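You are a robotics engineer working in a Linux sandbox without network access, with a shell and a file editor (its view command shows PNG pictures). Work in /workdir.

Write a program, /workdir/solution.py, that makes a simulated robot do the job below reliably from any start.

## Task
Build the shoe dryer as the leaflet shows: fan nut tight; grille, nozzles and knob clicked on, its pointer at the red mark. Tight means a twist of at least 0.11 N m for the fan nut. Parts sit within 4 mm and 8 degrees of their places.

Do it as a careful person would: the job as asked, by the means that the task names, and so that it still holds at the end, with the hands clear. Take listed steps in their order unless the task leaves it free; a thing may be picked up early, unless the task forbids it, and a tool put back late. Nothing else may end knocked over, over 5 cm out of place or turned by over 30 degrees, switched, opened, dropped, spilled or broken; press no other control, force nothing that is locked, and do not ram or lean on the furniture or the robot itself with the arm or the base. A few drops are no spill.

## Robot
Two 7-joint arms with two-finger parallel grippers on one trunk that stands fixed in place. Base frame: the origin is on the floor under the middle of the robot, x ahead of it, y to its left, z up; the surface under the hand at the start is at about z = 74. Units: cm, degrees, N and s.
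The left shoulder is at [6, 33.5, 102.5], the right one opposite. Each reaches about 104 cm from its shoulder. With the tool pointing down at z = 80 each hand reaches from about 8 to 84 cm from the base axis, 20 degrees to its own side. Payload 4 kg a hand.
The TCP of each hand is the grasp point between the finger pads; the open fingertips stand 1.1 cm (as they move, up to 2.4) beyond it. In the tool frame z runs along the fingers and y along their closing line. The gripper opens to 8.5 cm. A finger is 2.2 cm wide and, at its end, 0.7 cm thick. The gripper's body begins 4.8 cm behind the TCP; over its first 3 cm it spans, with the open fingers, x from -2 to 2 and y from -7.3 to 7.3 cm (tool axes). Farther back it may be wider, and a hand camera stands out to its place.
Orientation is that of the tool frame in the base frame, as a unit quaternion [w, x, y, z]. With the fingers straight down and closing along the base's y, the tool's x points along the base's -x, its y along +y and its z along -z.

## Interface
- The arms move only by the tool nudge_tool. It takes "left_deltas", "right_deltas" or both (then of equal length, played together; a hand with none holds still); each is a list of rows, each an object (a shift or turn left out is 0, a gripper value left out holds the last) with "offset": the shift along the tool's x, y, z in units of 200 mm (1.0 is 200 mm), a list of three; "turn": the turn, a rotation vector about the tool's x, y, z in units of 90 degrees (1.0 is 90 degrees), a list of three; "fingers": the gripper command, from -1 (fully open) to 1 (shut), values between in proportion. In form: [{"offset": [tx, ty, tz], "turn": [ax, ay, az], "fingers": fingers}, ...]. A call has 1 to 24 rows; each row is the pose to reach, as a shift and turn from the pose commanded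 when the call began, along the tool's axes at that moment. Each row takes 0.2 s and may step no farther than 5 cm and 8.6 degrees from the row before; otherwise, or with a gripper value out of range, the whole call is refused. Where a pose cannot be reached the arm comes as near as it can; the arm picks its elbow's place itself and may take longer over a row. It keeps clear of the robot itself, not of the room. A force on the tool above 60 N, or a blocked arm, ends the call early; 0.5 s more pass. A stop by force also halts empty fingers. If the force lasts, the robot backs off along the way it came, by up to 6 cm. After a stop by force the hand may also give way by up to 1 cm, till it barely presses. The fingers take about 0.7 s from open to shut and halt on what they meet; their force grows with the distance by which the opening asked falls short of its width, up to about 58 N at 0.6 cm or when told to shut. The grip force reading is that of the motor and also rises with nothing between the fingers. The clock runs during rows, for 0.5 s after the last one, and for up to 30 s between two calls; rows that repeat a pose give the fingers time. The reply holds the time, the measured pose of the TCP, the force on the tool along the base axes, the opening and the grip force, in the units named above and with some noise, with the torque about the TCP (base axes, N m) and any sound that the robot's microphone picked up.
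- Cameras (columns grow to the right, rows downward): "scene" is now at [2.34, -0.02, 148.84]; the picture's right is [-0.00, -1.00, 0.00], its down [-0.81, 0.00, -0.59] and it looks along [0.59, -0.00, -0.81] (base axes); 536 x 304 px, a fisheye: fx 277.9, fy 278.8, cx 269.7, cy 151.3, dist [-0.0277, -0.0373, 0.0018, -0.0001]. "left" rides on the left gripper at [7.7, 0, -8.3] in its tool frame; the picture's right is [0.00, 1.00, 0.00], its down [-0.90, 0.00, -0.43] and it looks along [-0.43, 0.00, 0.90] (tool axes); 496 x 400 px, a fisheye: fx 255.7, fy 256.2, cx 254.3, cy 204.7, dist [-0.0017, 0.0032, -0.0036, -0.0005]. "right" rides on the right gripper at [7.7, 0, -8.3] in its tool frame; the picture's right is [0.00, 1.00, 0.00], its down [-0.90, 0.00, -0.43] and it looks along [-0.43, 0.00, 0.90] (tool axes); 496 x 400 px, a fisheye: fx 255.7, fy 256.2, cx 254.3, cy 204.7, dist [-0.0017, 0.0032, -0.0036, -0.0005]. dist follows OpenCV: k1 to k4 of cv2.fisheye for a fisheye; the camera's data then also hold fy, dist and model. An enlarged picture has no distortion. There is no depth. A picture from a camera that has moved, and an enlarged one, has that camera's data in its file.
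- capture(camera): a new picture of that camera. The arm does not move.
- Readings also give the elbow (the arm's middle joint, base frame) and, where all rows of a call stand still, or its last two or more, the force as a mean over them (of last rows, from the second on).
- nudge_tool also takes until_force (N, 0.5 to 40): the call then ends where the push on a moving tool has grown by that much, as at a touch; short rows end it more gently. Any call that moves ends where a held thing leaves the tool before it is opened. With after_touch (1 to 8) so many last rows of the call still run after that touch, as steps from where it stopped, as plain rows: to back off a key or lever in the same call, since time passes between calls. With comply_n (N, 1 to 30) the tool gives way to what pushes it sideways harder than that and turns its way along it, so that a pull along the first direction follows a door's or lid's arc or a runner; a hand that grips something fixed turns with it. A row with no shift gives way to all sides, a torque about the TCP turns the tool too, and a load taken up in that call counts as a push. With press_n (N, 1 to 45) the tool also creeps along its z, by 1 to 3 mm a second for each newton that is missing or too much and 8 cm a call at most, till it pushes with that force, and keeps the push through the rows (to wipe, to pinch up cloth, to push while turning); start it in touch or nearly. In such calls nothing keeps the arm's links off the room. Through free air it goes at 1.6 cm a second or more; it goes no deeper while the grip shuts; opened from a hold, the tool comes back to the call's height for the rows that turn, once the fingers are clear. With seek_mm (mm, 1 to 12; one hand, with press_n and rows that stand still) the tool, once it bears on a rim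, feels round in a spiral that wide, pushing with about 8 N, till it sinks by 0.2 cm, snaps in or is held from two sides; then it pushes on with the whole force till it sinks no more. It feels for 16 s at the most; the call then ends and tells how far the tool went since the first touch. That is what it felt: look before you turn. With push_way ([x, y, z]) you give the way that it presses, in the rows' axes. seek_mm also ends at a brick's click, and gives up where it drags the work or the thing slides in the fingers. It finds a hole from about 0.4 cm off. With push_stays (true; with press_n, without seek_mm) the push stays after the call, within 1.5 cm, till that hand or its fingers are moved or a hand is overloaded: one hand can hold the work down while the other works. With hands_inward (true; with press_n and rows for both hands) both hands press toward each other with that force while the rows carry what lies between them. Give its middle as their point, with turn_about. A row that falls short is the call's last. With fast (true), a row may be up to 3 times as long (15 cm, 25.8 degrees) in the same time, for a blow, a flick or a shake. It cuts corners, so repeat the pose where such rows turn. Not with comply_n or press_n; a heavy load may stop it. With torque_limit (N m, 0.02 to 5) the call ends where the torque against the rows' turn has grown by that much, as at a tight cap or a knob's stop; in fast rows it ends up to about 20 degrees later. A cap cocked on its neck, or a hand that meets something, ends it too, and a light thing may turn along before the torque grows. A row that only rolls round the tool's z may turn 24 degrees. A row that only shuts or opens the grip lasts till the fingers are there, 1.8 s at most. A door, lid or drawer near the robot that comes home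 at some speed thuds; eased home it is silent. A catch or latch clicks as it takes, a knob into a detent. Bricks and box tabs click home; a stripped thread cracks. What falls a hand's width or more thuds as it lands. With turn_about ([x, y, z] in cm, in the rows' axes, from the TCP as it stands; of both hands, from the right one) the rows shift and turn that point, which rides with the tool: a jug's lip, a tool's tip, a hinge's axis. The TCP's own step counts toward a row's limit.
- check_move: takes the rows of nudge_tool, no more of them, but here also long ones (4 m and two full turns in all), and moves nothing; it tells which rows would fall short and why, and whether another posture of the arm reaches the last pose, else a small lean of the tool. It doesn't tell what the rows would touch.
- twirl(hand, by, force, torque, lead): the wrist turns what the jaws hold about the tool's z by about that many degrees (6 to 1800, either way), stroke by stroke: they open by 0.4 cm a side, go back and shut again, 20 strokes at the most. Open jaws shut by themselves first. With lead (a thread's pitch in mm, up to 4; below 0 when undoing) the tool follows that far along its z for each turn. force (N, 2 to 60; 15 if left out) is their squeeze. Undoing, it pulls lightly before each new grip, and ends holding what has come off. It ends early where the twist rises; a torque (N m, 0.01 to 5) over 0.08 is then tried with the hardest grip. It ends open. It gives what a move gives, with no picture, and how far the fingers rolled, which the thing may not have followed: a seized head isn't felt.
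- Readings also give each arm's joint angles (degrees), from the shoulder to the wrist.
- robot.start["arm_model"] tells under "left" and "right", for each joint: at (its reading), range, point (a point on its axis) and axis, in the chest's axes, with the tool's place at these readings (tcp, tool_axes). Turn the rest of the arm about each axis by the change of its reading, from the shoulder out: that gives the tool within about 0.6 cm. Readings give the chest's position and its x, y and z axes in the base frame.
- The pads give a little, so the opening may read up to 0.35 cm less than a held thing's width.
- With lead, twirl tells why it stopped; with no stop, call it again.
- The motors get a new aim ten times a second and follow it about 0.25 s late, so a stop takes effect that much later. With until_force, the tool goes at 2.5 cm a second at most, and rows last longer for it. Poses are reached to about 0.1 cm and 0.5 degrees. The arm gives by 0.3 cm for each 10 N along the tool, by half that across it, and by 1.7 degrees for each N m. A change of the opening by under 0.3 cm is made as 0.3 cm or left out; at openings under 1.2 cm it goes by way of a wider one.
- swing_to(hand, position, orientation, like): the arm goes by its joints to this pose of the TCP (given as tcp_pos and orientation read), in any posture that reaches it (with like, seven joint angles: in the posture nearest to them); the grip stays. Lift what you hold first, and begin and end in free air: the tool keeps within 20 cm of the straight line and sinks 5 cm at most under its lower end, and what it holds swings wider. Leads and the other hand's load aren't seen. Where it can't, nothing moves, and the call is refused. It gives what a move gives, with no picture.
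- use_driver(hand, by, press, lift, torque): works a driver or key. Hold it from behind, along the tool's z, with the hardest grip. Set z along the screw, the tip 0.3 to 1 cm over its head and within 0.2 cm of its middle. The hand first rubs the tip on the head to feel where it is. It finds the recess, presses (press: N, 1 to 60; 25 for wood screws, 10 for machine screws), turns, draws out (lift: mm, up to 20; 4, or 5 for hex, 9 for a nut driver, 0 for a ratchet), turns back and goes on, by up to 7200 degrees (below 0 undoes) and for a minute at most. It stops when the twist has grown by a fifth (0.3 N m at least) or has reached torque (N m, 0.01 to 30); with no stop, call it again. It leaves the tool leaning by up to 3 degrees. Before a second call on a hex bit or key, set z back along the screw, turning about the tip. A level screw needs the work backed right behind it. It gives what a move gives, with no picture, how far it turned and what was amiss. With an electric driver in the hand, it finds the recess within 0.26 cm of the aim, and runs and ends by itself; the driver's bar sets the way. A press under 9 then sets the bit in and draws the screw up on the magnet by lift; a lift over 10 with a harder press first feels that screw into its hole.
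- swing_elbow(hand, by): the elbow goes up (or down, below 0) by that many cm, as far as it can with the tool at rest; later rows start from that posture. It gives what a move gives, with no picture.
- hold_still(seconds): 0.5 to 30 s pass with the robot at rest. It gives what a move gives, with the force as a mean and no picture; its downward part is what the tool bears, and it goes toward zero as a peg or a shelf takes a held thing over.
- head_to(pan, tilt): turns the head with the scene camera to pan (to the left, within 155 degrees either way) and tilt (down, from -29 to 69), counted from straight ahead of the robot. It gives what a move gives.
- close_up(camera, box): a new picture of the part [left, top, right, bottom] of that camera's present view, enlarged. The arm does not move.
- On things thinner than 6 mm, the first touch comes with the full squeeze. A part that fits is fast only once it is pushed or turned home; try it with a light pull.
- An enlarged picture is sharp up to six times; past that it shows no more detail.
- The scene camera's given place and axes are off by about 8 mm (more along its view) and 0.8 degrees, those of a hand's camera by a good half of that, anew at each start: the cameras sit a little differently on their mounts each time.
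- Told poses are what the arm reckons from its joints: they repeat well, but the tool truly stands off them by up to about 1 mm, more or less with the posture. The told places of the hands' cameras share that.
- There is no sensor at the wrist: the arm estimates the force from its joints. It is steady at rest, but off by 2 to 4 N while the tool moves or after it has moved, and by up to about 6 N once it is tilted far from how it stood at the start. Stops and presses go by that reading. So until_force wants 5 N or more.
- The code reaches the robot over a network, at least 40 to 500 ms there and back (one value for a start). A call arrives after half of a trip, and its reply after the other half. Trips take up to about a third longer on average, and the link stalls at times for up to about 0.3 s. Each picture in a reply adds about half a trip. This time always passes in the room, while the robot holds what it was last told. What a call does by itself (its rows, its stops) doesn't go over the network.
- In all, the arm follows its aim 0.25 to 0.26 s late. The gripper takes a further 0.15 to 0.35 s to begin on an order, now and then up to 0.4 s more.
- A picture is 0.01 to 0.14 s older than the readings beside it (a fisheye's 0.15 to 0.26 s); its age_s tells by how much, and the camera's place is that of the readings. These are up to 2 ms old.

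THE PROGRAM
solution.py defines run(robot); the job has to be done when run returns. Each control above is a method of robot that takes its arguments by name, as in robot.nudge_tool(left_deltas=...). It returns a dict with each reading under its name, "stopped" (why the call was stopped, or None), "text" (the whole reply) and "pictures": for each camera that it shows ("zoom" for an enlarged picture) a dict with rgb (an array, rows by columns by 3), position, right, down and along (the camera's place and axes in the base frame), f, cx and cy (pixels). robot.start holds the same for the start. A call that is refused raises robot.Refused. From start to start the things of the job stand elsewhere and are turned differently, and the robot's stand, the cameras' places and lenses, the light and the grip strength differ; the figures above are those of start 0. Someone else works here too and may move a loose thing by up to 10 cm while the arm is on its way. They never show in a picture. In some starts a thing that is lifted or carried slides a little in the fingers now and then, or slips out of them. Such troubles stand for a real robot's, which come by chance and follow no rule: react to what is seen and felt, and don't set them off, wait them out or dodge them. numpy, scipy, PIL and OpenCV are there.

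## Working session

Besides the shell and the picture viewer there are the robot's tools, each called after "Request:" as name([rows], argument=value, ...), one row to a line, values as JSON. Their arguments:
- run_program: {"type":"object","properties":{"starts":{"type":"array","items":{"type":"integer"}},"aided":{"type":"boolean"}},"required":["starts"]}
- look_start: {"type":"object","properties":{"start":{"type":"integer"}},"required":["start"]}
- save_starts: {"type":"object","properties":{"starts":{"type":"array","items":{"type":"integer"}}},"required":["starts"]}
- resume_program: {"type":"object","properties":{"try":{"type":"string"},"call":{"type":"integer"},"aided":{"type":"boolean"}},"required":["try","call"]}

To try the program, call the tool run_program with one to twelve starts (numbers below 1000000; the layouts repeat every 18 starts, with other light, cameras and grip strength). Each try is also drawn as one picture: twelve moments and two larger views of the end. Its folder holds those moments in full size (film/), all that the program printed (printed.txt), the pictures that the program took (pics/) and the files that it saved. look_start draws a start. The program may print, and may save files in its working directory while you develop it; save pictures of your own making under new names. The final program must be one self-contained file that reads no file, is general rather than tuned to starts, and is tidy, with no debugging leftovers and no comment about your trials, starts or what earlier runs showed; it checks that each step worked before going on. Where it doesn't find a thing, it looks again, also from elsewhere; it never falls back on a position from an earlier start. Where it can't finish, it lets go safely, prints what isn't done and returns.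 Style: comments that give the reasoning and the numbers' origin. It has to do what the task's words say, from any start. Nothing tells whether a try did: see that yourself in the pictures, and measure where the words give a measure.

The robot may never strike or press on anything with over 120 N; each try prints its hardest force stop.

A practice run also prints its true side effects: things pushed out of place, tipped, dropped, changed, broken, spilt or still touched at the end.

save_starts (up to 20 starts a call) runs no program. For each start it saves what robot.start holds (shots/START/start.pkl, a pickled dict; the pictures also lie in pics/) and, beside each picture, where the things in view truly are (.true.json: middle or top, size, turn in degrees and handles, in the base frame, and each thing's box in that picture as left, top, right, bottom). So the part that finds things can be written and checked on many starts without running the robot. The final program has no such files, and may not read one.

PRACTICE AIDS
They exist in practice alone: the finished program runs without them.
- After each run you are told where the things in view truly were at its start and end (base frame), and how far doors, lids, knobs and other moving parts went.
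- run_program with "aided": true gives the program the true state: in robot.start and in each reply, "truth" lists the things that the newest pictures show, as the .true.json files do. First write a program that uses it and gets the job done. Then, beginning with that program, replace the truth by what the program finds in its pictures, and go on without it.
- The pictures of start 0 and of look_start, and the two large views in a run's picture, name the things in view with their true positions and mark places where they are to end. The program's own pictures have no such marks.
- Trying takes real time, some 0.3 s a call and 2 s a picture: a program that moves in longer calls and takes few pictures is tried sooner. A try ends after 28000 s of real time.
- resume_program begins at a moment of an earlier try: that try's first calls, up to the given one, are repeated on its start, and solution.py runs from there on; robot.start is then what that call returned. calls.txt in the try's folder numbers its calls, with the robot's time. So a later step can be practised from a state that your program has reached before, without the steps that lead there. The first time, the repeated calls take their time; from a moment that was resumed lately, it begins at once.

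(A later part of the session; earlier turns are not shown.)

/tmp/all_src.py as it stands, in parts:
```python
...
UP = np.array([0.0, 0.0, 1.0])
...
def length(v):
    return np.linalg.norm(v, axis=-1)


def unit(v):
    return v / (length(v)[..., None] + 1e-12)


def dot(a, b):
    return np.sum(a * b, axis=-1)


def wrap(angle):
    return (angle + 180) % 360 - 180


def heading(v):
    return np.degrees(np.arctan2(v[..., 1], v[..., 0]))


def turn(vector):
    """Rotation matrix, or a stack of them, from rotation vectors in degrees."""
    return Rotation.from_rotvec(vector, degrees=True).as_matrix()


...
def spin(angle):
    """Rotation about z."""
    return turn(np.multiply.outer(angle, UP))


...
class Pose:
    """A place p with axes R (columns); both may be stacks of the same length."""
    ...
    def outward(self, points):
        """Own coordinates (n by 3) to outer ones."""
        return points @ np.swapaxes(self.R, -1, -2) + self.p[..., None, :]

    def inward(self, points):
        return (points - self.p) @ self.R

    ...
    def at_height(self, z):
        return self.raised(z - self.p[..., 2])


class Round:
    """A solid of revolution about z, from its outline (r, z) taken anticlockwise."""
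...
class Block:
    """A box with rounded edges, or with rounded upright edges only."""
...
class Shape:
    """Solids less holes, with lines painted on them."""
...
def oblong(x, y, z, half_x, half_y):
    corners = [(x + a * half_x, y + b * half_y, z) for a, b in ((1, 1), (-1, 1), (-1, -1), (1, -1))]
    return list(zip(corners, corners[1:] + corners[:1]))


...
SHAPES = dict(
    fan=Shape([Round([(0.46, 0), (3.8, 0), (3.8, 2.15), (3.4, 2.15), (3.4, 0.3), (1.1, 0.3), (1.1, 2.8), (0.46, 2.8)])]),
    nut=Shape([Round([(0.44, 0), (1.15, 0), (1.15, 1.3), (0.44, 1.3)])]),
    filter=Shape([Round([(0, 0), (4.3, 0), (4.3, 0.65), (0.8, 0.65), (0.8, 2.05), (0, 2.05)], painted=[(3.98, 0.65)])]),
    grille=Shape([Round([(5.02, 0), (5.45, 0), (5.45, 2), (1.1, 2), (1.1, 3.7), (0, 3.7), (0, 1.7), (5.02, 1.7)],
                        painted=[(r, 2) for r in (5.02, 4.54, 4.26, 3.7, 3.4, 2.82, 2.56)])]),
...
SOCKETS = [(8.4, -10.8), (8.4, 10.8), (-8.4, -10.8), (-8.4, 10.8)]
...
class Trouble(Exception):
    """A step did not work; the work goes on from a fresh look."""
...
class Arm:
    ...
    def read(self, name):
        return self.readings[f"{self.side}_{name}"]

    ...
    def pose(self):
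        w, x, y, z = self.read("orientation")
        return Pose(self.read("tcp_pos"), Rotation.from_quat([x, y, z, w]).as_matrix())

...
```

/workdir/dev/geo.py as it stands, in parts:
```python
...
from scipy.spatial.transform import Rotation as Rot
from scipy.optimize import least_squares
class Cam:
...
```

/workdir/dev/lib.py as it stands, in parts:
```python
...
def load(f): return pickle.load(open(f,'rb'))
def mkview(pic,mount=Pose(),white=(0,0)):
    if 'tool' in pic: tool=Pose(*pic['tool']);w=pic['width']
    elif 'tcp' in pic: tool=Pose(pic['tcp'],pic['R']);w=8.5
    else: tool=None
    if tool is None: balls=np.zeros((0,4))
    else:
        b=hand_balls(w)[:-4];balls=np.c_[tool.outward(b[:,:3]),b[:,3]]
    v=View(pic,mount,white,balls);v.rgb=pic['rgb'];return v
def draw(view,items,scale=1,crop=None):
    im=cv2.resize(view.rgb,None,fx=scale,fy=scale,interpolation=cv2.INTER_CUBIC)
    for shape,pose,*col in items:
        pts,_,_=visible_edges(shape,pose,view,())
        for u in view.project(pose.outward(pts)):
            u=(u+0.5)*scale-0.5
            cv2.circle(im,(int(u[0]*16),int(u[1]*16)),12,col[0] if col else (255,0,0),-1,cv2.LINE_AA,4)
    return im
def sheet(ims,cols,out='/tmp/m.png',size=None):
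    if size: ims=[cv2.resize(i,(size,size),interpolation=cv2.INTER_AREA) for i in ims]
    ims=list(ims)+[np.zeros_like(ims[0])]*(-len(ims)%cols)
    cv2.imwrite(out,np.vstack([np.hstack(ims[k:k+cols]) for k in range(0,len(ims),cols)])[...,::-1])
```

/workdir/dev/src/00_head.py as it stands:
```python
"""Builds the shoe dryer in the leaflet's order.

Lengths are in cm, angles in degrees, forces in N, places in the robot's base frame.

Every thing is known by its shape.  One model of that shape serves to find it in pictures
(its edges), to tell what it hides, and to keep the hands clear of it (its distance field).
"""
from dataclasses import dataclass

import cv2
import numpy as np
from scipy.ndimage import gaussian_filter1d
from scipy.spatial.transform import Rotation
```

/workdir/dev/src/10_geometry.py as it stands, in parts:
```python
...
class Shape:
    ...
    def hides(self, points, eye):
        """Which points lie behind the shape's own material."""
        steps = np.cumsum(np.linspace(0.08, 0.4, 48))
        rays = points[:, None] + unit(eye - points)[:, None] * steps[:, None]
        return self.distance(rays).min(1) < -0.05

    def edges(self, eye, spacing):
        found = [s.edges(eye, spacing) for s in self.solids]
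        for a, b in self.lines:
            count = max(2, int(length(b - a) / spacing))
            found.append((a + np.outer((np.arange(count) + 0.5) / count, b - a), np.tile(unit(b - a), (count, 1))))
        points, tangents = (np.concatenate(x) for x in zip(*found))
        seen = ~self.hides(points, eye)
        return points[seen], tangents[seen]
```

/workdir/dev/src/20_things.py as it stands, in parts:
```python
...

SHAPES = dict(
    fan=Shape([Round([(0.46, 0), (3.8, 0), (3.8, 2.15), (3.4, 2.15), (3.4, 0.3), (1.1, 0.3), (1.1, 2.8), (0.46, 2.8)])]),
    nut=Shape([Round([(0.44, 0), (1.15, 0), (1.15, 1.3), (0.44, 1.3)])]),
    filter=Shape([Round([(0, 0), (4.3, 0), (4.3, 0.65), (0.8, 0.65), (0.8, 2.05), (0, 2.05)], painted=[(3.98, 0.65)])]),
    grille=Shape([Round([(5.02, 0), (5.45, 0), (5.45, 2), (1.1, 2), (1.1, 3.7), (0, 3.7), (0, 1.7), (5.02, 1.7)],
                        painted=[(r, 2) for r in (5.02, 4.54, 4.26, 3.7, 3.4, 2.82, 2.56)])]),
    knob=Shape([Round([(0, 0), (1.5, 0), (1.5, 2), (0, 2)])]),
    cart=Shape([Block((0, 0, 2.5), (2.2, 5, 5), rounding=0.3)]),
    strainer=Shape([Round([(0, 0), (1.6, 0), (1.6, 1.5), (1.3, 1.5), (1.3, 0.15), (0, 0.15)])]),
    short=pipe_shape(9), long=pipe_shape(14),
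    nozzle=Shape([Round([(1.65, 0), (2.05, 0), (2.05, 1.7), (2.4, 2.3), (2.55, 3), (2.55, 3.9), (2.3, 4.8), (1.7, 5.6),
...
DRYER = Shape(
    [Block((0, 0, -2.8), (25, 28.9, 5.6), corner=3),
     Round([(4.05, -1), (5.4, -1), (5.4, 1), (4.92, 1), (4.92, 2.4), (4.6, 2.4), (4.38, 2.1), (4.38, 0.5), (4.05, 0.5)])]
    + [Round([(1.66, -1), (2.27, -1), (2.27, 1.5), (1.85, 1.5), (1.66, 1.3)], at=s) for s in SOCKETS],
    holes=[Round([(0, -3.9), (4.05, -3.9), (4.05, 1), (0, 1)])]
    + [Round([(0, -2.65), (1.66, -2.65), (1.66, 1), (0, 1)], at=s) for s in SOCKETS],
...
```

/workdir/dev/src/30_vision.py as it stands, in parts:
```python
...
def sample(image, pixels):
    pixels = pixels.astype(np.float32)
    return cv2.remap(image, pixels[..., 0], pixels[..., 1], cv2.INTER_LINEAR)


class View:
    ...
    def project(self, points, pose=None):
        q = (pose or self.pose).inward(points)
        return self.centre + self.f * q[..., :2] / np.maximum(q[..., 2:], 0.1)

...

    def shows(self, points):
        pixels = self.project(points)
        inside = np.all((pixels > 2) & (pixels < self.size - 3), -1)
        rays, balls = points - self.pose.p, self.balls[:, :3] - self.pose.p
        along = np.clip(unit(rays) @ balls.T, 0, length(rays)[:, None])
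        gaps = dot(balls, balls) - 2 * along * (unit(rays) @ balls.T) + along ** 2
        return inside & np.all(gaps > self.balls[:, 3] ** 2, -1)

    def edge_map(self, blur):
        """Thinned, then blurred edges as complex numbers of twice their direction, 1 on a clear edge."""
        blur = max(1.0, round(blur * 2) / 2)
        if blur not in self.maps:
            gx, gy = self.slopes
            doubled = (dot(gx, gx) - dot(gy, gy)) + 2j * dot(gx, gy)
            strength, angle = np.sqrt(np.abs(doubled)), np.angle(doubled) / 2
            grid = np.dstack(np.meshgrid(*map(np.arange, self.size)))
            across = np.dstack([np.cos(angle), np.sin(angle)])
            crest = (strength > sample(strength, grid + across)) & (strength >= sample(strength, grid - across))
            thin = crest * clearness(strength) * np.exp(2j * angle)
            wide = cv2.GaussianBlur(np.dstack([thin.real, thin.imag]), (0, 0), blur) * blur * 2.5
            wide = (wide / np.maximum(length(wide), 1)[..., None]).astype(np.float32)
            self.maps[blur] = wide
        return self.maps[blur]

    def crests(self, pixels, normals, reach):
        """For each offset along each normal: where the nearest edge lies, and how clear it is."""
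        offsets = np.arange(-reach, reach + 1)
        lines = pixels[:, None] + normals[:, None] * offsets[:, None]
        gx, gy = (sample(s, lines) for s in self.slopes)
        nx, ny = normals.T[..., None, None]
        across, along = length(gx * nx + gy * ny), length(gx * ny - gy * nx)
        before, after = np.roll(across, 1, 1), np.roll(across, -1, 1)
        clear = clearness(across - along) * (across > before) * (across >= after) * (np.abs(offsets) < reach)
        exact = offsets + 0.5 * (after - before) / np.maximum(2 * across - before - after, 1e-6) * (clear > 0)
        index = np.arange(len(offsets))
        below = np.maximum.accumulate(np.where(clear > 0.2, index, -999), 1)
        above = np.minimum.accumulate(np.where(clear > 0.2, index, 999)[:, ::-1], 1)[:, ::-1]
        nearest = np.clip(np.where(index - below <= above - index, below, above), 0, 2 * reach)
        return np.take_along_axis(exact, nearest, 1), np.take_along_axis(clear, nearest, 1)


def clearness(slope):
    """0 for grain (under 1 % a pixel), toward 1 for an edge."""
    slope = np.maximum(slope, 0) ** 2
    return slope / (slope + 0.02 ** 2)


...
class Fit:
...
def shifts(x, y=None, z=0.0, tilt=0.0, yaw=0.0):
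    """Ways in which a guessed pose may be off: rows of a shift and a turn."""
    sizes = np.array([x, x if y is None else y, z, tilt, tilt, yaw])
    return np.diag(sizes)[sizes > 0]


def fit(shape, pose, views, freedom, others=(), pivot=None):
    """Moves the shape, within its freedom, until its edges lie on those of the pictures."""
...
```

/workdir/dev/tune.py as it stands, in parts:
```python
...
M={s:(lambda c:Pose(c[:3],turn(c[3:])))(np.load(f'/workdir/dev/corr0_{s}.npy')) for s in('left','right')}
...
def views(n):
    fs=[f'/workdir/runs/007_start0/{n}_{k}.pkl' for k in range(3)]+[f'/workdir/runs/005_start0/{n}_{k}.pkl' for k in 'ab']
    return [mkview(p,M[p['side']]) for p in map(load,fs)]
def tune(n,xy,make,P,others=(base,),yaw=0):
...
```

```bash
cd /workdir/dev/src
cat >> 30_vision.py <<'E'


def calibrate(views, dryer):
    """Finds how the hand camera sits on its mount, and the dryer's place, from views of the dryer."""
    matches = []
    for view in views:
        rough = search(DRYER, [view], grid(dryer.p, 2.5, 0.3), spin(np.arange(-3, 4, 1.5)) @ dryer.R, 0.3)[0]
        found = fit(DRYER, rough.pose, [view], shifts(0.4, z=0.6, tilt=1, yaw=1))
        if found.score > 0.35:
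            matches += found.matches
    if len(matches) < 4:
        raise Trouble("the dryer was not seen well enough")

    def unpack(x):
        return Pose(x[:3], turn(x[3:6])), Pose(dryer.p + x[6:9], spin(x[9]) @ dryer.R)

    def misses(x):
        mount, place = unpack(x)
        pixels = [dot(view.project(place.outward(points), view.told @ mount), normals) - found
                  for view, points, normals, found in matches]
        return np.concatenate(pixels + [x[:6]])

    solved = least_squares(misses, np.zeros(10), loss="soft_l1", diff_step=None)
    return (*unpack(solved.x), np.median(np.abs(solved.fun)))


def grid(middle, half, step):
    x, y = (np.arange(-h, h + step / 2, step) for h in np.broadcast_to(half, 2))
    return middle + np.dstack(np.broadcast_arrays(x[:, None], y, 0)).reshape(-1, 3)


@cache
def template(shape, direction):
    """Some of the edges that the shape shows toward a direction (whole numbers, own axes)."""
    points, tangents = shape.edges(shape.middle + 40 * unit(np.array(direction, float)), shape.size / 30)
    chosen = np.linspace(0, len(points) - 1, int(40 + 2.5 * shape.size)).astype(int)
    return points[chosen], tangents[chosen]


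def likeness(view, tint, pixels):
    """How well the picture has a part's tint at these pixels, 0 to 1."""
    if tint is None:
        return np.ones(pixels.shape[:-1])
    seen, tint = sample(view.tint, pixels), np.array(tint)
    if not tint.any():
        return np.exp(-0.5 * (length(seen) / 0.16) ** 2)
    # Shade and gloss change the depth of a tint, hardly its direction.
    depth = seen @ tint / (tint @ tint)
    return np.clip((depth - 0.25) / 0.25, 0, 1) * np.exp(-(1 - unit(seen) @ unit(tint)) / 0.03)


def search(shape, views, places, turns, step, tint=None, count=1, resting=False):
    """Tries the shape at every place in every turn; returns the best, a little apart."""
    best, best_turn = np.zeros(len(places)), np.zeros(len(places), int)
    lifts = [-(shape.hull @ R[2]).min() * UP * resting - (R @ shape.middle) * [1, 1, 0] for R in turns]
    for k, (R, lift) in enumerate(zip(turns, lifts)):
        total, cover = np.zeros(len(places)), np.full(len(places), 0.5)
        for view in views:
            middles = places + lift + R @ shape.middle
            spots = view.pose.inward(middles).astype(np.float32)
            inside = np.flatnonzero(view.contains(view.project(middles)))
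            if not len(inside):
                continue
            edges = view.edge_map(0.55 * step * view.f / np.median(spots[inside, 2]))
            directions = np.rint(3.5 * unit(view.pose.p - middles[inside]) @ R).astype(int)
            groups = directions @ [1, 16, 256]
            for group in np.unique(groups):
                members = inside[groups == group][:32000]
                points, tangents = template(shape, tuple(directions[np.argmax(groups == group)]))
                arms = (points - shape.middle) @ R.T
                nx, ny = view.normals(middles[members].mean(0) + arms, tangents @ R.T).T

                def pixels(offsets):
                    q = spots[members, None] + (offsets @ view.pose.R).astype(np.float32)
                    return np.float32(view.centre) + np.float32(view.f) * q[..., :2] / q[..., 2:]

                found = sample(edges, pixels(arms))
                colour = likeness(view, tint, pixels(0.75 * arms[::4])).mean(1)
                total[members] += colour * (found[..., 0] @ (nx * nx - ny * ny) + found[..., 1] @ (2 * nx * ny)) / len(nx)
                cover[members] += found[..., 2].mean(1)
        best_turn[total / cover > best] = k
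        best = np.maximum(best, total / cover)
    found = []
    for _ in range(count):
        k = np.argmax(best)
        found.append(Fit(Pose(places[k] + lifts[best_turn[k]], turns[best_turn[k]]), best[k]))
        best[length((places - places[k])[:, :2]) < 1.5] = -1
    return found
E
python3 - <<'E'
p='30_vision.py';s=open(p).read()
s=s.replace("""    def shows(self, points):
        pixels = self.project(points)
        inside = np.all((pixels > 2) & (pixels < self.size - 3), -1)
        rays, balls = points - self.pose.p, self.balls[:, :3] - self.pose.p
        along = np.clip(unit(rays) @ balls.T, 0, length(rays)[:, None])
        gaps = dot(balls, balls) - 2 * along * (unit(rays) @ balls.T) + along ** 2
        return inside & np.all(gaps > self.balls[:, 3] ** 2, -1)
""","""    def contains(self, pixels):
        return np.all((pixels > 2) & (pixels < self.size - 3), -1)

    def shows(self, points):
        \"\"\"Which points are in the picture and not behind the hand.\"\"\"
        rays, balls = points - self.pose.p, self.balls[:, :3] - self.pose.p
        nearest = unit(rays) @ balls.T
        along = np.clip(nearest, 0, length(rays)[:, None])
        gaps = dot(balls, balls) - 2 * along * nearest + along ** 2
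        return self.contains(self.project(points)) & np.all(gaps > self.balls[:, 3] ** 2, -1)
""")
a=s.index("    def edge_map");b=s.index("    def crests")
s=s[:a]+'''    @cached_property
    def thin_edges(self):
        """One-pixel edges as cosine and sine of twice their direction, and where the view is free."""
        gx, gy = self.slopes
        doubled = (dot(gx, gx) - dot(gy, gy)) + 2j * dot(gx, gy)
        strength, angle = np.sqrt(np.abs(doubled)), np.angle(doubled)
        pixels = np.dstack(np.meshgrid(*map(np.arange, self.size)))
        across = np.dstack([np.cos(angle / 2), np.sin(angle / 2)])
        crest = (strength > sample(strength, pixels + across)) & (strength >= sample(strength, pixels - across))
        coarse = (pixels[4::8, 4::8] - self.centre) / self.f
        far = self.pose.outward(30 * np.dstack([coarse, np.ones(coarse.shape[:2])]).reshape(-1, 3))
        free = cv2.resize(np.float32(self.shows(far)).reshape(coarse.shape[:2]), tuple(self.size))
        edge = crest * clearness(strength) * free
        return np.dstack([edge * np.cos(angle), edge * np.sin(angle), free]).astype(np.float32)

    def edge_map(self, blur):
        """The thin edges, widened so that a clear one still reads 1."""
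        blur = max(1.0, round(blur * 2) / 2)
        if blur not in self.maps:
            wide = cv2.GaussianBlur(self.thin_edges, (0, 0), blur)
            wide[..., :2] /= np.maximum(length(wide[..., :2]), 0.4 / blur)[..., None]
            self.maps[blur] = wide
        return self.maps[blur]

'''+s[b:]
open(p,'w').write(s)
p='00_head.py';s=open(p).read()
s=s.replace("from dataclasses import dataclass\n","from dataclasses import dataclass\nfrom functools import cache, cached_property\n").replace("from scipy.ndimage import gaussian_filter1d","from scipy.optimize import least_squares")
open(p,'w').write(s)
p='20_things.py';s=open(p).read()
a=s.index("SHAPES = dict(");b=s.index("    short=")
s=s[:a]+'''SHAPES = dict(
    fan=Shape([Round([(0.46, 0), (3.78, 0), (3.78, 2.17), (3.38, 2.17), (3.38, 0.3), (1.1, 0.3), (1.1, 2.8), (0.46, 2.8)])]),
    nut=Shape([Round([(0.46, 0), (1.12, 0), (1.12, 1.3), (0.46, 1.3)])]),
    filter=Shape([Round([(0, 0), (4.3, 0), (4.3, 0.67), (0.75, 0.67), (0.75, 2.05), (0, 2.05)], painted=[(3.98, 0.67)])]),
    grille=Shape([Round([(5.02, 0), (5.42, 0), (5.42, 2), (1.1, 2), (1.1, 3.62), (0, 3.62), (0, 1.7), (5.02, 1.7)],
                        painted=[(r, 2) for r in (5.03, 4.54, 4.23, 3.7, 3.4, 2.85, 2.53)])]),
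    knob=Shape([Round([(0, 0), (1.5, 0), (1.5, 1.83), (1.35, 2.03), (0, 2.03)])]),
    cart=Shape([Block((0, 0, 2.5), (2.2, 5, 5), rounding=0.3)]),
    strainer=Shape([Round([(0, 0), (1.58, 0), (1.58, 1.5), (1.35, 1.5), (1.35, 0.15), (0, 0.15)])]),
'''+s[b:]
open(p,'w').write(s)
E
cd /workdir; cat > dev/t_cal.py <<'E'
import sys;sys.path.insert(0,'/workdir/dev')
from lib import *
ST=(2,3,5,6,7,8,10,11,12,13,14,16)
if __name__=='__main__':
  out={}
  for s in ST:
    d=load(f'/workdir/runs/013_start{s}/data.pkl');t=time.time()
    sv=mkview(d['scene_mid'])
    f=search(DRYER,[sv],grid(np.array([55,0,80.5]),(20,28),.8),spin(np.arange(0,180,4)),.8)[0]
    g=max((fit(DRYER,f.pose@Pose(R=spin(a)),[sv],shifts(.6,z=.6,yaw=3,tilt=1)) for a in(0,180)),key=lambda f:f.score)
    yaw=heading(g.pose.R[:,0])
    print(s,(f.pose.p-d['B']).round(1),round(f.score,2),round(g.score,2),round(yaw,1),round(time.time()-t,1),end=' | ')
    for side in('left','right'):
        t=time.time();V=[mkview(d[f'{side}_cal{k}']) for k in range(5)]
        m,b,e=calibrate(V,Pose(g.pose.at_height(80.5).p,spin(yaw)));out[s,side]=(m.p,m.R,b.p,b.R)
        print((b.p-d['B']).round(2),heading(b.R[:,0]).round(2),round(e,2),round(time.time()-t,1),end=' ')
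    print()
  pickle.dump(out,open('/workdir/dev/cal.pkl','wb'))
  for v in V: v.pose=v.told@m
  sheet([draw(v,[(DRYER,b)],1.3) for v in V[:3]],3)
E
python3 dev/t_cal.py
```

```text
2 [0.4 0.2 0. ] 0.54 0.62 -0.9 1.3 | [ 0.02 -0.2  -0.34] -0.47 0.62 0.5 [-0.04 -0.04 -0.16] 0.22 0.48 0.6 
3 [0.  1.6 0. ] 0.53 0.63 0.7 0.8 | [-0.05 -0.09 -0.3 ] 0.36 0.62 0.6 [-0.07 -0.14 -0.  ] 2.69 1.26 0.6 
5 [0.4 0.2 0. ] 0.58 0.64 0.4 0.9 | [-0.02 -0.09 -0.07] 0.09 0.49 0.6 [-0.05  0.04 -0.15] 0.39 0.5 0.6 
6 [-0.4 -0.4  0. ] 0.54 0.63 -1.0 0.8 | [-0.02  0.09 -0.09] 0.42 0.51 0.5 [-0.07 -0.01 -0.11] -0.54 0.57 0.5 
7 [ 1.  -0.8  0. ] 0.5 0.55 -0.5 0.8 | [ 0.04  0.07 -0.07] 0.15 0.52 0.6 [ 0.11  0.01 -0.52] -0.7 0.88 0.5 
8 [-0.6 -0.2  0. ] 0.56 0.63 0.6 0.8 | [ 0.02  0.03 -0.03] 0.32 0.44 0.5 [ 0.09 -0.15 -0.17] 0.9 0.54 0.5 
10 [-1.4 -0.2  0. ] 0.56 0.64 -0.0 0.8 | [-0.05  0.02 -0.07] -0.48 0.53 0.5 [-0.01  0.05 -0.1 ] 0.21 0.47 0.6 
11 [1.6 0.6 0. ] 0.5 0.52 0.6 0.8 | [-0.01  0.04 -0.11] -0.09 0.53 0.5 [-0.05  0.03 -0.19] 0.1 0.49 0.5 
12 [ 0.4 -1.2  0. ] 0.55 0.63 -0.1 0.9 | [-0.02 -0.   -0.06] 0.15 0.49 0.5 [-0.04  0.02 -0.15] -0.32 0.65 0.5 
13 [1.2 0.2 0. ] 0.46 0.5 0.7 0.8 | [ 0.08 -0.05 -0.36] 0.78 0.7 0.6 [ 0.03  0.   -0.25] -0.69 0.98 0.6 
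14 [1.2 0.4 0. ] 0.57 0.61 0.3 0.8 | [ 0.12  0.01 -0.37] 0.33 0.68 0.6 [ 0.03 -0.04 -0.19] 0.33 0.53 0.5 
16 [-0.6 -0.8  0. ] 0.56 0.64 -0.6 0.8 | [ 0.16 -0.18  0.04] 0.18 1.59 0.5 [-0.11  0.   -0.17] -0.13 0.48 0.5 
```

View /tmp/m.png

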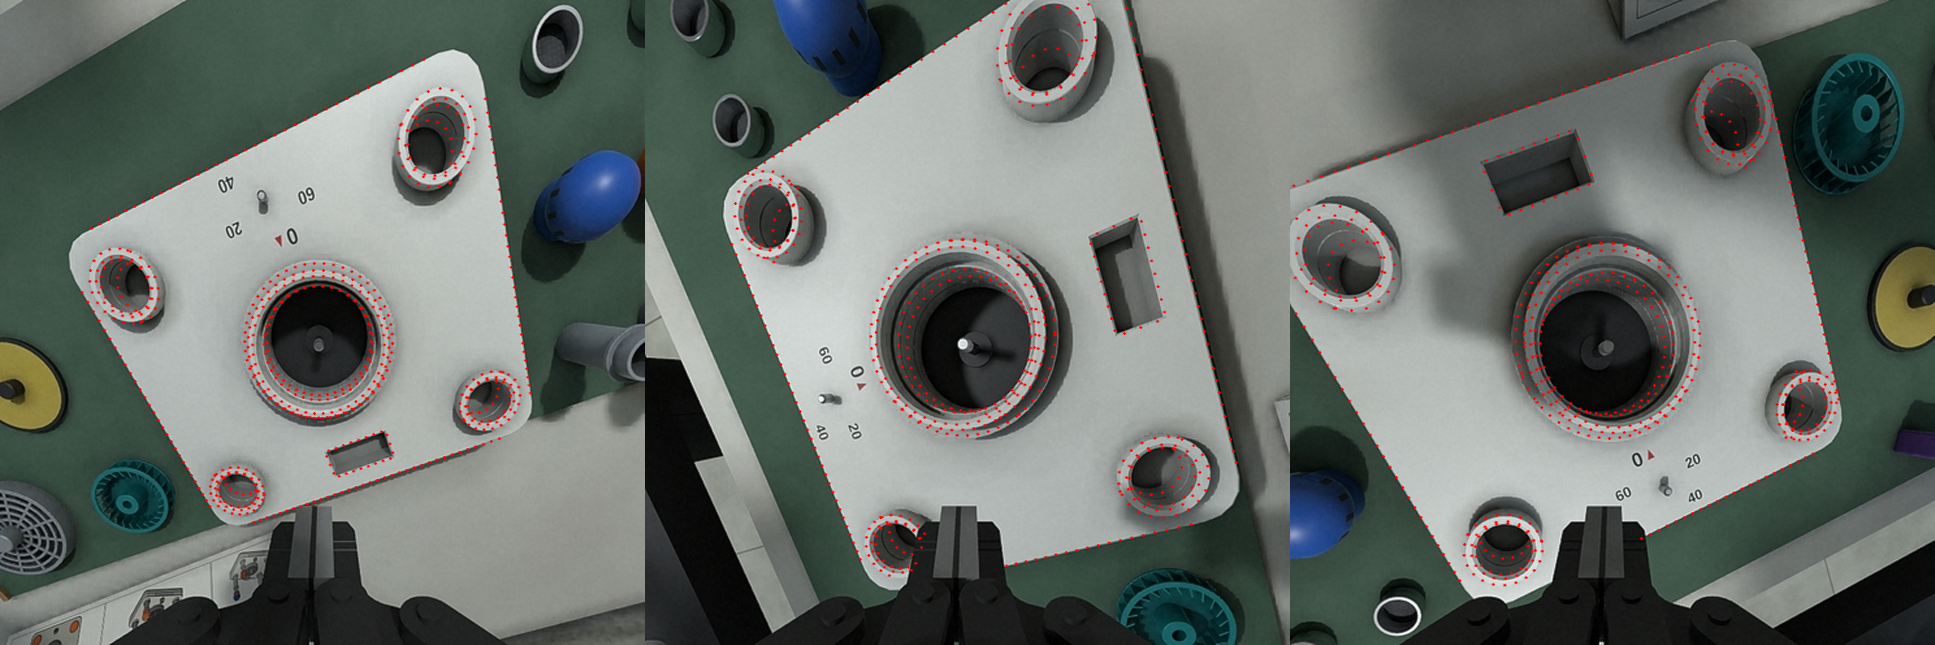

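```bash
cd /workdir; python3 - <<'E'
p='dev/src/10_geometry.py';s=open(p).read()
s=s.replace("""        points, tangents = (np.concatenate(x) for x in zip(*found))
        seen = ~self.hides(points, eye)
""","""        points, tangents = (np.concatenate(x) for x in zip(*found))
        seen = ~self.hides(points, eye) & (points[:, 2] > -0.01)  # what is sunk into the plate shows no edge
""")
open(p,'w').write(s)
E
cat > dev/tune2.py <<'E'
import sys;sys.path.insert(0,'/workdir/dev')
from lib import *
C=load('/workdir/dev/cal.pkl');V=[]
for s,side,ks in ((5,'left',(0,2,4)),(8,'left',(1,3)),(10,'right',(0,1,4)),(11,'right',(2,3)),(12,'left',(1,4))):
    d=load(f'/workdir/runs/013_start{s}/data.pkl');c=C[s,side]
    for k in ks:
        v=mkview(d[f'{side}_cal{k}'],Pose(*c[:2]));V.append([v,fit(DRYER,Pose(*c[2:]),[v],shifts(.15,z=.2,tilt=.3,yaw=.5)).pose])
def make(lx,ly,rs,hs,ro,h,rc,ri,hi,rb,hb,so,sh,sc,si,shi,sx,ax,ay,fl):
    return Shape([Block((0,0,-2.8),(lx,ly,5.6),corner=3),Round([(rb,-1),(rs,-1),(rs,hs),(ro,hs),(ro,h),(rc,h),(ri,hi),(ri,hb),(rb,hb)])]
    +[Round([(si,-1),(so,-1),(so,sh),(sc,sh),(si,shi)],at=s) for s in SOCKETS],lines=oblong(sx,0,0,ax,ay))
P=dict(lx=25,ly=28.9,rs=5.4,hs=1,ro=4.92,h=2.4,rc=4.6,ri=4.38,hi=2.1,rb=4.05,hb=.5,so=2.27,sh=1.5,sc=1.85,si=1.66,shi=1.3,sx=9.6,ax=1.3,ay=2.7,fl=0)
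def ev(P,upd=False):
    sh=make(**P);F=[fit(sh,p,[v],shifts(.05,z=.1,tilt=.2,yaw=.2)) for v,p in V]
    if upd:
        for x,f in zip(V,F): x[1]=f.pose
    return np.mean([f.score for f in F])
best=ev(P,1);print(best)
for step in (.1,.04):
    for k in list(P)[:-1]:
        for sg in(1,-1):
            while True:
                Q=dict(P);Q[k]+=sg*step;e=ev(Q)
                if e>best+7e-4: best,P=e,Q
                else: break
    best=ev(P,1);print(round(best,3),{k:round(v,2) for k,v in P.items()},flush=True)
E
timeout 570 python3 dev/tune2.py
```

```text
0.5652930043185332
0.683 {'lx': 24.9, 'ly': 28.9, 'rs': 5.6, 'hs': 0.9, 'ro': 4.92, 'h': 2.2, 'rc': 4.6, 'ri': 4.38, 'hi': 2.1, 'rb': 4.05, 'hb': 0.5, 'so': 2.27, 'sh': 1.6, 'sc': 1.65, 'si': 1.66, 'shi': 1.3, 'sx': 9.7, 'ax': 1.3, 'ay': 2.6, 'fl': 0}
0.718 {'lx': 24.94, 'ly': 28.94, 'rs': 5.6, 'hs': 0.9, 'ro': 4.96, 'h': 2.24, 'rc': 4.6, 'ri': 4.38, 'hi': 2.14, 'rb': 4.05, 'hb': 0.58, 'so': 2.23, 'sh': 1.52, 'sc': 1.65, 'si': 1.66, 'shi': 1.3, 'sx': 9.66, 'ax': 1.3, 'ay': 2.6, 'fl': 0}
```

```bash
cd /workdir; cat > /tmp/a.py <<'E'
import sys;sys.path.insert(0,'dev')
from tune import *
def evid(V,c,rr,zz):
    r,z=np.meshgrid(rr,zz);acc=np.zeros_like(r);n=0
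    for v in V:
        E=v.edge_map(1.5)
        for a in np.radians(np.arange(0,360,6)):
            P=np.dstack([r*np.cos(a),r*np.sin(a),z])+c;T=np.array([-np.sin(a),np.cos(a),0])
            nn=v.normals(P,T);e=sample(E,v.project(P));acc+=e[...,0]*(nn[...,0]**2-nn[...,1]**2)+e[...,1]*2*nn[...,0]*nn[...,1];n+=1
    acc/=n
    from scipy.ndimage import maximum_filter
    pk=(acc==maximum_filter(acc,9))&(acc>.2)
    print(sorted([(round(float(acc[i,j]),2),round(float(r[i,j]),2),round(float(z[i,j]),2)) for i,j in np.argwhere(pk)],reverse=True)[:12])
def vs(n): return [mkview(p,M[p['side']]) for p in map(load,sorted(glob.glob(f'runs/007_start0/{n}_*.pkl')))]
evid(vs('well'),np.array([59.02,-7.05,80.5]),np.arange(3.6,6.2,.015),np.arange(-1,3,.02))
for n in('sockL','sockB','sockC','sockR'):
    V=vs(n);v=V[0];d=v.pose.R@np.r_[(v.size/2-v.centre)/v.f,1];q=v.pose.p+d*(81.5-v.pose.p[2])/d[2]
    s=min(SOCKETS,key=lambda s:length(q[:2]-[59,-7]-s));c=np.array([59+s[0],-7.02+s[1],80.5])
    sh=R([(1.66,-1),(2.25,-1),(2.25,1.5),(1.85,1.5),(1.66,1.3)]);f=fit(sh,Pose(c),V,shifts(.1));print(n,(f.pose.p-c).round(2))
    evid(V,f.pose.p,np.arange(1.3,2.7,.01),np.arange(-1,2.2,.02))
print('nozzle');evid(views('nozzle'),np.array([57.02,14.01,74.92]),np.arange(.3,2.9,.015),np.arange(-.3,6.6,.02))
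E
python3 /tmp/a.py
cat > /tmp/b.py <<'E'
import sys;sys.path.insert(0,'dev')
from tune import *
tune('nozzle',(57.02,14.01),lambda rs,hs,r1,z1,r2,z2,r3,z3,r4,z4,r5,z5,r6,z6,h:R([(1.65,0),(rs,0),(rs,hs),(r1,z1),(r2,z2),(r3,z3),(r4,z4),(r5,z5),(r6,z6),(0,h),(0,3),(1.65,3)]),dict(rs=2.05,hs=1.7,r1=2.35,z1=2.3,r2=2.52,z2=3,r3=2.52,z3=3.9,r4=2.3,z4=4.8,r5=1.8,z5=5.55,r6=1,z6=6.05,h=6.2))
E
python3 /tmp/b.py
```

```text
[(0.73, 4.38, 2.08), (0.69, 4.11, 0.76), (0.67, 4.2, 0.48), (0.62, 4.92, 2.26), (0.61, 5.57, 1.24), (0.61, 4.07, 0.0), (0.59, 4.26, 1.46), (0.57, 4.47, 0.48), (0.56, 4.16, 1.06), (0.54, 4.58, 2.3), (0.53, 5.61, 0.78), (0.51, 4.4, -0.28)]
sockL [-0.04 -0.04  0.  ]
[(0.71, 1.66, 1.3), (0.47, 2.23, 1.52), (0.47, 1.85, 1.56), (0.43, 1.57, 0.18), (0.4, 2.28, 0.12), (0.39, 1.96, -0.54), (0.36, 1.86, -0.7), (0.35, 1.53, 0.5), (0.35, 1.44, 0.32), (0.34, 2.14, -0.76), (0.34, 1.52, 0.68), (0.32, 2.53, 0.5)]
sockB [ 0.09 -0.04  0.  ]
[(0.8, 1.65, 1.3), (0.7, 2.24, 1.46), (0.6, 1.85, 1.5), (0.48, 2.27, 0.08), (0.48, 1.67, -0.12), (0.46, 1.65, 0.02), (0.36, 1.53, 0.5), (0.32, 1.76, 0.9), (0.3, 2.3, 0.64), (0.29, 1.81, -0.54), (0.28, 2.39, 0.44), (0.28, 1.74, 1.9)]
sockC [ 0.09 -0.05  0.  ]
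[(0.6, 1.66, 1.28), (0.51, 1.48, 0.32), (0.48, 1.84, 1.54), (0.46, 2.24, 1.48), (0.41, 1.96, -0.46), (0.4, 2.26, 0.06), (0.39, 2.41, 0.36), (0.38, 1.78, 0.82), (0.36, 2.02, 1.84), (0.35, 1.89, 0.96), (0.32, 2.44, 0.76), (0.32, 2.16, -0.7)]
sockR [-0.08 -0.03  0.  ]
[(0.84, 1.66, 1.3), (0.6, 2.22, 1.5), (0.56, 1.86, 1.5), (0.51, 2.26, 0.06), (0.5, 1.67, -0.1), (0.31, 1.45, 0.68), (0.29, 2.3, 0.62), (0.28, 2.37, 0.48), (0.28, 2.01, -0.28), (0.26, 2.43, 0.64), (0.26, 2.2, -0.62), (0.26, 2.12, -0.4)]
nozzle
[(0.31, 2.57, 3.12), (0.31, 2.54, 4.16), (0.3, 2.43, 4.52), (0.3, 2.16, 5.36), (0.26, 2.58, 3.72), (0.25, 2.3, 4.94), (0.25, 2.21, 5.14), (0.24, 2.36, 5.2), (0.21, 2.04, 0.04)]
nozzle start 0.565 [57.04 14.   74.98]
    0.653 {'rs': 2.09, 'hs': 1.7, 'r1': 2.28, 'z1': 2.27, 'r2': 2.55, 'z2': 2.97, 'r3': 2.58, 'z3': 3.97, 'r4': 2.3, 'z4': 4.89, 'r5': 1.8, 'z5': 5.54, 'r6': 1.05, 'z6': 6.04, 'h': 6.2}
```

```bash
cd /workdir; python3 - <<'E'
p='dev/src/20_things.py';s=open(p).read()
a=s.index("    nozzle=")
s=s[:a]+'''    nozzle=Shape([Round([(1.65, 0), (2.07, 0), (2.07, 1.7), (2.3, 2.3), (2.55, 3), (2.56, 4), (2.3, 4.9), (1.8, 5.55),
                         (1.05, 6.04), (0, 6.2), (0, 3), (1.65, 3)])]))

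# The dryer's origin is the middle of the fan well, level with the plate; x runs from dial to slot.
SOCKETS = [(8.38, -10.8), (8.38, 10.8), (-8.38, -10.8), (-8.38, 10.8)]
DRYER = Shape(
    [Block((0, 0, -2.8), (24.95, 28.95, 5.6), corner=3),
     Round([(4.08, -1), (5.6, -1), (5.6, 0.9), (4.94, 1.25), (4.94, 2.27), (4.6, 2.27), (4.38, 2.08), (4.38, 0.55), (4.08, 0.55)])]
    + [Round([(1.66, -1), (2.24, -1), (2.24, 1.5), (1.85, 1.5), (1.66, 1.3)], at=s) for s in SOCKETS],
    holes=[Round([(0, -3.9), (4.08, -3.9), (4.08, 1), (0, 1)])]
    + [Round([(0, -2.65), (1.66, -2.65), (1.66, 1), (0, 1)], at=s) for s in SOCKETS],
    lines=oblong(9.62, 0, 0, 1.3, 2.65))
'''
open(p,'w').write(s)
p='dev/src/30_vision.py';s=open(p).read()
a=s.index("def calibrate");b=s.index("def grid")
s=s[:a]+'''def calibrate(views, dryer):
    """Finds how the hand camera sits on its mount, and the dryer's place, from views of the dryer."""

    def unpack(x):
        return Pose(x[:3], turn(x[3:6])), Pose(dryer.p + x[6:9], spin(x[9]) @ dryer.R)

    def misses(x):
        mount, place = unpack(x)
        pixels = [dot(view.project(place.outward(points), view.told @ mount), normals) - found
                  for f in fits for view, points, normals, found in f.matches]
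        return np.concatenate(pixels + [5 * x[:6]])

    dryer = search(DRYER, views, grid(dryer.p, 3, 0.6), spin(np.arange(-6, 7, 2)) @ dryer.R, 0.6)[0].pose
    x = np.zeros(10)
    # Each view is fitted by itself; from the joint solution the fits are then repeated more tightly.
    for freedom in (shifts(0.8, z=0.5, yaw=1.5), shifts(0.3, z=0.3, tilt=0.5, yaw=0.5), shifts(0.1, z=0.1, tilt=0.2, yaw=0.2)):
        fits = [fit(DRYER, unpack(x)[1], [view], freedom) for view in views]
        fits = [f for f in fits if f.score > 0.7 * max(g.score for g in fits)]
        solved = least_squares(misses, x, loss="cauchy")
        x = solved.x
        for view in views:
            view.pose = view.told @ unpack(x)[0]
    return *unpack(x), np.median(np.abs(solved.fun)), [round(f.score, 2) for f in fits]


'''+s[b:]
open(p,'w').write(s)
p='dev/t_cal.py';s=open(p).read()
s=s.replace("V=[mkview(d[f'{side}_cal{k}']) for k in range(5)]","V=[mkview(d[f'{side}_cal{k}']) for k in range(5)]+[mkview(d[f'{side}_sur{k}']) for k in (0,3)]").replace("m,b,e=","m,b,e,sc=").replace("round(e,2),","round(e,2),len(sc),min(sc),").replace("  for v in V: v.pose=v.told@m\n","")
s=s.replace("print(s,(f.pose.p-d['B']).round(1),round(f.score,2),round(g.score,2),round(yaw,1),round(time.time()-t,1),end=' | ')","print(s,round(g.score,2),end=' | ')")
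open(p,'w').write(s)
E
python3 dev/t_cal.py
```

```text
2 0.7 | [-0.01 -0.19 -0.14] 0.02 0.42 7 0.56 1.8 [-0.04 -0.03 -0.11] -0.02 0.42 7 0.58 2.0 
3 0.69 | [-0.09 -0.09 -0.14] -0.35 0.51 7 0.56 1.8 [-0.13  0.03 -0.09] 0.04 0.54 7 0.59 1.6 
5 0.72 | [-0.02 -0.09 -0.04] -0.24 0.42 7 0.58 1.8 [-0.06  0.04 -0.12] 0.14 0.48 7 0.57 1.6 
6 0.7 | [-0.02  0.09 -0.05] -0.08 0.52 7 0.53 1.7 [-0.08 -0.01 -0.06] 0.06 0.51 7 0.57 1.8 
7 0.7 | [ 0.03  0.07 -0.05] -0.02 0.48 7 0.56 1.6 [ 0.04  0.01 -0.1 ] 0.05 0.41 7 0.54 1.7 
8 0.71 | [ 0.01  0.03 -0.04] -0.04 0.45 7 0.54 1.6 [ 0.09 -0.15 -0.13] -0.03 0.45 7 0.56 1.8 
10 0.7 | [-0.06  0.02  0.02] 0.06 0.5 7 0.57 1.6 [-0.01  0.05 -0.07] 0.04 0.43 7 0.57 1.7 
11 0.66 | [-0.02  0.05 -0.09] -0.07 0.49 7 0.56 1.6 [-0.06  0.03 -0.17] 0.06 0.43 7 0.56 1.8 
12 0.7 | [-0.02 -0.01 -0.04] -0.06 0.43 7 0.57 1.9 [-0.09  0.04 -0.15] 0.01 0.44 7 0.55 1.9 
13 0.63 | [ 0.05 -0.03 -0.05] -0.01 0.39 7 0.58 1.9 [-0.02  0.1  -0.09] 0.19 0.46 7 0.59 2.0 
14 0.69 | [ 0.07  0.01 -0.15] -0.12 0.49 7 0.5 1.7 [ 0.01 -0.03 -0.16] 0.06 0.41 7 0.57 1.7 
16 0.71 | [ 0.   -0.02 -0.05] 0.05 0.47 7 0.55 1.6 [-0.11  0.   -0.1 ] 0.31 0.41 7 0.57 1.8 
```

```bash
cd /workdir; cat >> dev/lib.py <<'E'
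TN={'fan wheel':'fan','fan nut':'nut','dust filter':'filter','fan grille':'grille','timer knob':'knob','scent cartridge':'cart','lint strainer':'strainer','short air pipe':'short','long air pipe':'long','blue shoe nozzle':'blue','orange shoe nozzle':'orange'}
def survey_data(s):
    C=load('/workdir/dev/cal.pkl');d=load(f'/workdir/runs/013_start{s}/data.pkl');V=[]
    for side in('left','right'):
        c=C[s,side];b=Pose(*c[2:]);m=Pose(*c[:2]);w=[]
        for k in range(5):
            v=mkview(d[f'{side}_cal{k}'],m);P=b.outward(np.array([[x,y,0] for x in(-2,0,2) for y in(-11,-9,9,11)]));P=P[v.shows(P)]
            w+=list(sample(v.tint,v.project(P)[None])[0])
        w=np.median(w,0);V+=[mkview(d[f'{side}_sur{k}'],m,w) for k in range(4)]
    T={}
    for k,p in d.items():
        if isinstance(p,dict) and p.get('truth'):
            for t in p['truth']: T[t['name'],tuple(t['centre'])]=t
    return d,V,b,list(T.values())
E
cat > /tmp/a.py <<'E'
import sys;sys.path.insert(0,'dev')
from t_cal import *
S={}
for s in ST:
    d,V,b,T=survey_data(s);print(s,len(T),[(t['centre'],t['tilt'],t['yaw']) for t in T if t['tilt']>5 or 0],end='; ')
    for t in T+[dict(name='board',centre=list(b.p+[-17,0,-5.6]))]:
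        n=TN.get(t['name'],t['name']);c=np.array(t['centre'])+{'filter':[2.5,0,-.3],'nut':[.8,0,.6],'fan':[2,0,-1],'short':[0,0,3.5],'long':[0,0,6]}.get(n,[0,0,0])
        for v in V:
            if v.shows(c[None])[0]:
                u=v.project(c[None])[None];S.setdefault(n,[]).append(np.r_[sample(v.tint,u)[0,0],sample(v.light,u)[0,0]])
print()
for n,x in S.items():
    x=np.array(x);a=heading(x[:,:2]);m=np.median(x,0);print(n,len(x),m.round(2),'len',np.percentile(length(x[:,:2]),[10,50,90]).round(2),'ang',np.percentile(wrap(a-heading(m)),[10,90]).round(),round(heading(m)))
E
python3 /tmp/a.py
```

```text
2 16 []; 3 16 []; 5 16 []; 6 16 []; 7 16 []; 8 16 []; 10 16 []; 11 16 []; 12 16 []; 13 16 [([67.9, 47.1, 75.8], 87, -87.0)]; 14 16 []; 16 16 []; 
fan 47 [-0.77  0.05  4.18] len [0.29 0.77 1.03] ang [-4.  1.] 177
filter 46 [ 0.11 -0.66  4.89] len [0.58 0.67 0.71] ang [-1.  1.] -81
cart 44 [0.24 0.54 4.7 ] len [0.36 0.59 0.75] ang [-2.  3.] 66
strainer 202 [-0.01  0.05  4.32] len [0.03 0.05 0.06] ang [-14.  24.] 102
long 62 [-0.04  0.04  3.5 ] len [0.03 0.06 0.08] ang [-23.  37.] 133
short 73 [-0.02  0.02  3.38] len [0.02 0.06 0.09] ang [-94. 156.] 147
nut 41 [ 0.15 -0.7   4.67] len [0.31 0.71 0.83] ang [-6.  3.] -78
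grille 42 [-0.04  0.04  4.8 ] len [0.05 0.06 0.07] ang [-8.  9.] 131
knob 46 [-0.03  0.04  4.24] len [0.02 0.05 0.08] ang [-22.   9.] 128
blue 102 [-0.43  0.56  4.41] len [0.57 0.71 0.76] ang [-5.  2.] 127
board 89 [-0.21 -0.12  4.68] len [0.03 0.25 0.26] ang [-3.  9.] -151
```

```bash
cd /workdir; cat > dev/t_sur.py <<'E'
import sys;sys.path.insert(0,'/workdir/dev')
from t_cal import *
K=dict(fan=(-.77,.05),nut=(.15,-.7),filter=(.11,-.66),grille=(0,0),knob=(0,0),cart=(.24,.54),strainer=(0,0),short=(0,0),long=(0,0),blue=(-.43,.56),orange=(.62,-.75))
N=dict(strainer=4,short=2,long=2,blue=2,orange=2)
for s in map(int,sys.argv[1:]):
    d,V,b,T=survey_data(s);t=time.time()
    G=grid(np.array([52,-3,b.p[2]-5.55]),(30,62),.5);G=np.r_[G,G-[0,0,.9]]
    print('start',s)
    for n,tint in K.items():
        sh=SHAPES.get(n,SHAPES['nozzle']);t=time.time()
        C=search(sh,V,G,spin(np.arange(0,180,15.) if n=='cart' else np.zeros(1)),.5,tint,N.get(n,1)+2,True);t1=time.time()-t
        o=[]
        for c in C:
            f=fit(sh,c.pose,V,shifts(.3,z=.3,yaw=8*(n=='cart')))
            e=min([length((f.pose.p-x['centre'])[:2]) for x in T if TN[x['name']]==n]+[99])
            o.append(f"{c.score:.2f}/{f.score:.2f}"+(f"[{e:.2f},{f.pose.p[2]-74.9:.1f}]" if e<1 else f"({f.pose.p[0]:.0f},{f.pose.p[1]:.0f})"))
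            if n=='orange' and c is C[0]: print(np.round([sample(v.tint,v.project(f.pose.p+[[[0,0,4]]]))[0,0] for v in V if v.shows(f.pose.p[None]+[0,0,4])[0]],2).tolist())
        print('  ',n,f'{t1:.1f}s',*o)
E
python3 dev/t_sur.py 12 14
```

```text
start 12
   fan 0.7s 0.58/0.77[0.08,-0.1] 0.20/0.33(56,-27) 0.20/0.37[0.64,-0.9]
   nut 0.5s 0.41/0.80[0.12,-0.1] 0.19/0.18(31,-24) 0.19/0.31(27,-25)
   filter 0.6s 0.58/0.62[0.09,-0.2] 0.15/0.56[0.33,-0.6] 0.11/0.49[0.52,-0.8]
   grille 0.6s 0.54/0.70[0.10,-0.1] 0.42/0.45(54,-39) 0.41/0.46(56,-41)
   knob 0.5s 0.63/0.67(37,33) 0.59/0.58(38,19) 0.56/0.67(40,42)
   cart 6.2s 0.45/0.85[0.11,-0.0] 0.11/0.19(35,-36) 0.10/0.20(35,-34)
   strainer 0.5s 0.64/0.65[0.04,-0.3] 0.63/0.61[0.04,-0.4] 0.55/0.68[0.08,-0.2] 0.50/0.55[0.00,-0.0] 0.40/0.59(46,-46) 0.33/0.31(58,26)
   short 0.5s 0.66/0.69[0.04,0.0] 0.63/0.69[0.03,0.0] 0.33/0.30(57,9) 0.33/0.29(41,9)
   long 0.6s 0.69/0.71[0.03,0.0] 0.61/0.71[0.05,0.1] 0.24/0.26(60,9) 0.23/0.24(70,-37)
   blue 0.6s 0.66/0.79[0.04,0.1] 0.63/0.76[0.03,-0.0] 0.13/0.19(47,18) 0.10/0.22(46,34)
[[0.5600000023841858, -0.7099999785423279], [0.6000000238418579, -0.8299999833106995], [0.5400000214576721, -0.5600000023841858], [0.550000011920929, -0.6899999976158142]]
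   orange 0.5s 0.70/0.79(47,27) 0.53/0.74(47,42) 0.15/0.37(47,43) 0.14/0.24(46,26)
start 14
   fan 0.7s 0.70/0.79[0.03,-0.1] 0.23/0.34(58,-26) 0.16/0.35[0.88,-1.1]
   nut 0.5s 0.32/0.69[0.11,-0.1] 0.17/0.29(33,-39) 0.16/0.15(36,-40)
   filter 0.6s 0.60/0.60[0.19,-0.3] 0.15/0.41[0.78,-1.3] 0.13/0.55[0.34,-0.1]
   grille 0.5s 0.54/0.69[0.05,-0.1] 0.43/0.46(57,-41) 0.39/0.43[0.99,-0.8]
   knob 0.4s 0.70/0.62(37,26) 0.62/0.60(37,33) 0.57/0.61(38,40)
   cart 6.3s 0.44/0.84[0.03,-0.0] 0.17/0.35(50,-25) 0.10/0.26(49,-23)
   strainer 0.4s 0.73/0.60[0.27,-0.0] 0.63/0.56[0.29,-0.3] 0.62/0.59[0.29,-0.3] 0.62/0.57[0.13,-0.5] 0.49/0.61(42,-28) 0.29/0.43(79,-56)
   short 0.5s 0.58/0.58[0.02,0.0] 0.54/0.53[0.10,0.0] 0.31/0.29(58,-13) 0.29/0.25(57,9)
   long 0.6s 0.64/0.58[0.03,-0.0] 0.54/0.56[0.07,-0.1] 0.25/0.21(60,-13) 0.22/0.20(71,-44)
   blue 0.6s 0.66/0.76[0.10,0.0] 0.56/0.71[0.06,-0.1] 0.11/0.17(47,18) 0.09/0.21(47,35)
[[0.5699999928474426, -0.7200000286102295], [0.5899999737739563, -0.7699999809265137], [0.5299999713897705, -0.5600000023841858], [0.5699999928474426, -0.6399999856948853]]
   orange 0.6s 0.72/0.73(47,26) 0.56/0.66(47,42) 0.09/0.31(47,43) 0.09/0.17(45,42)
```

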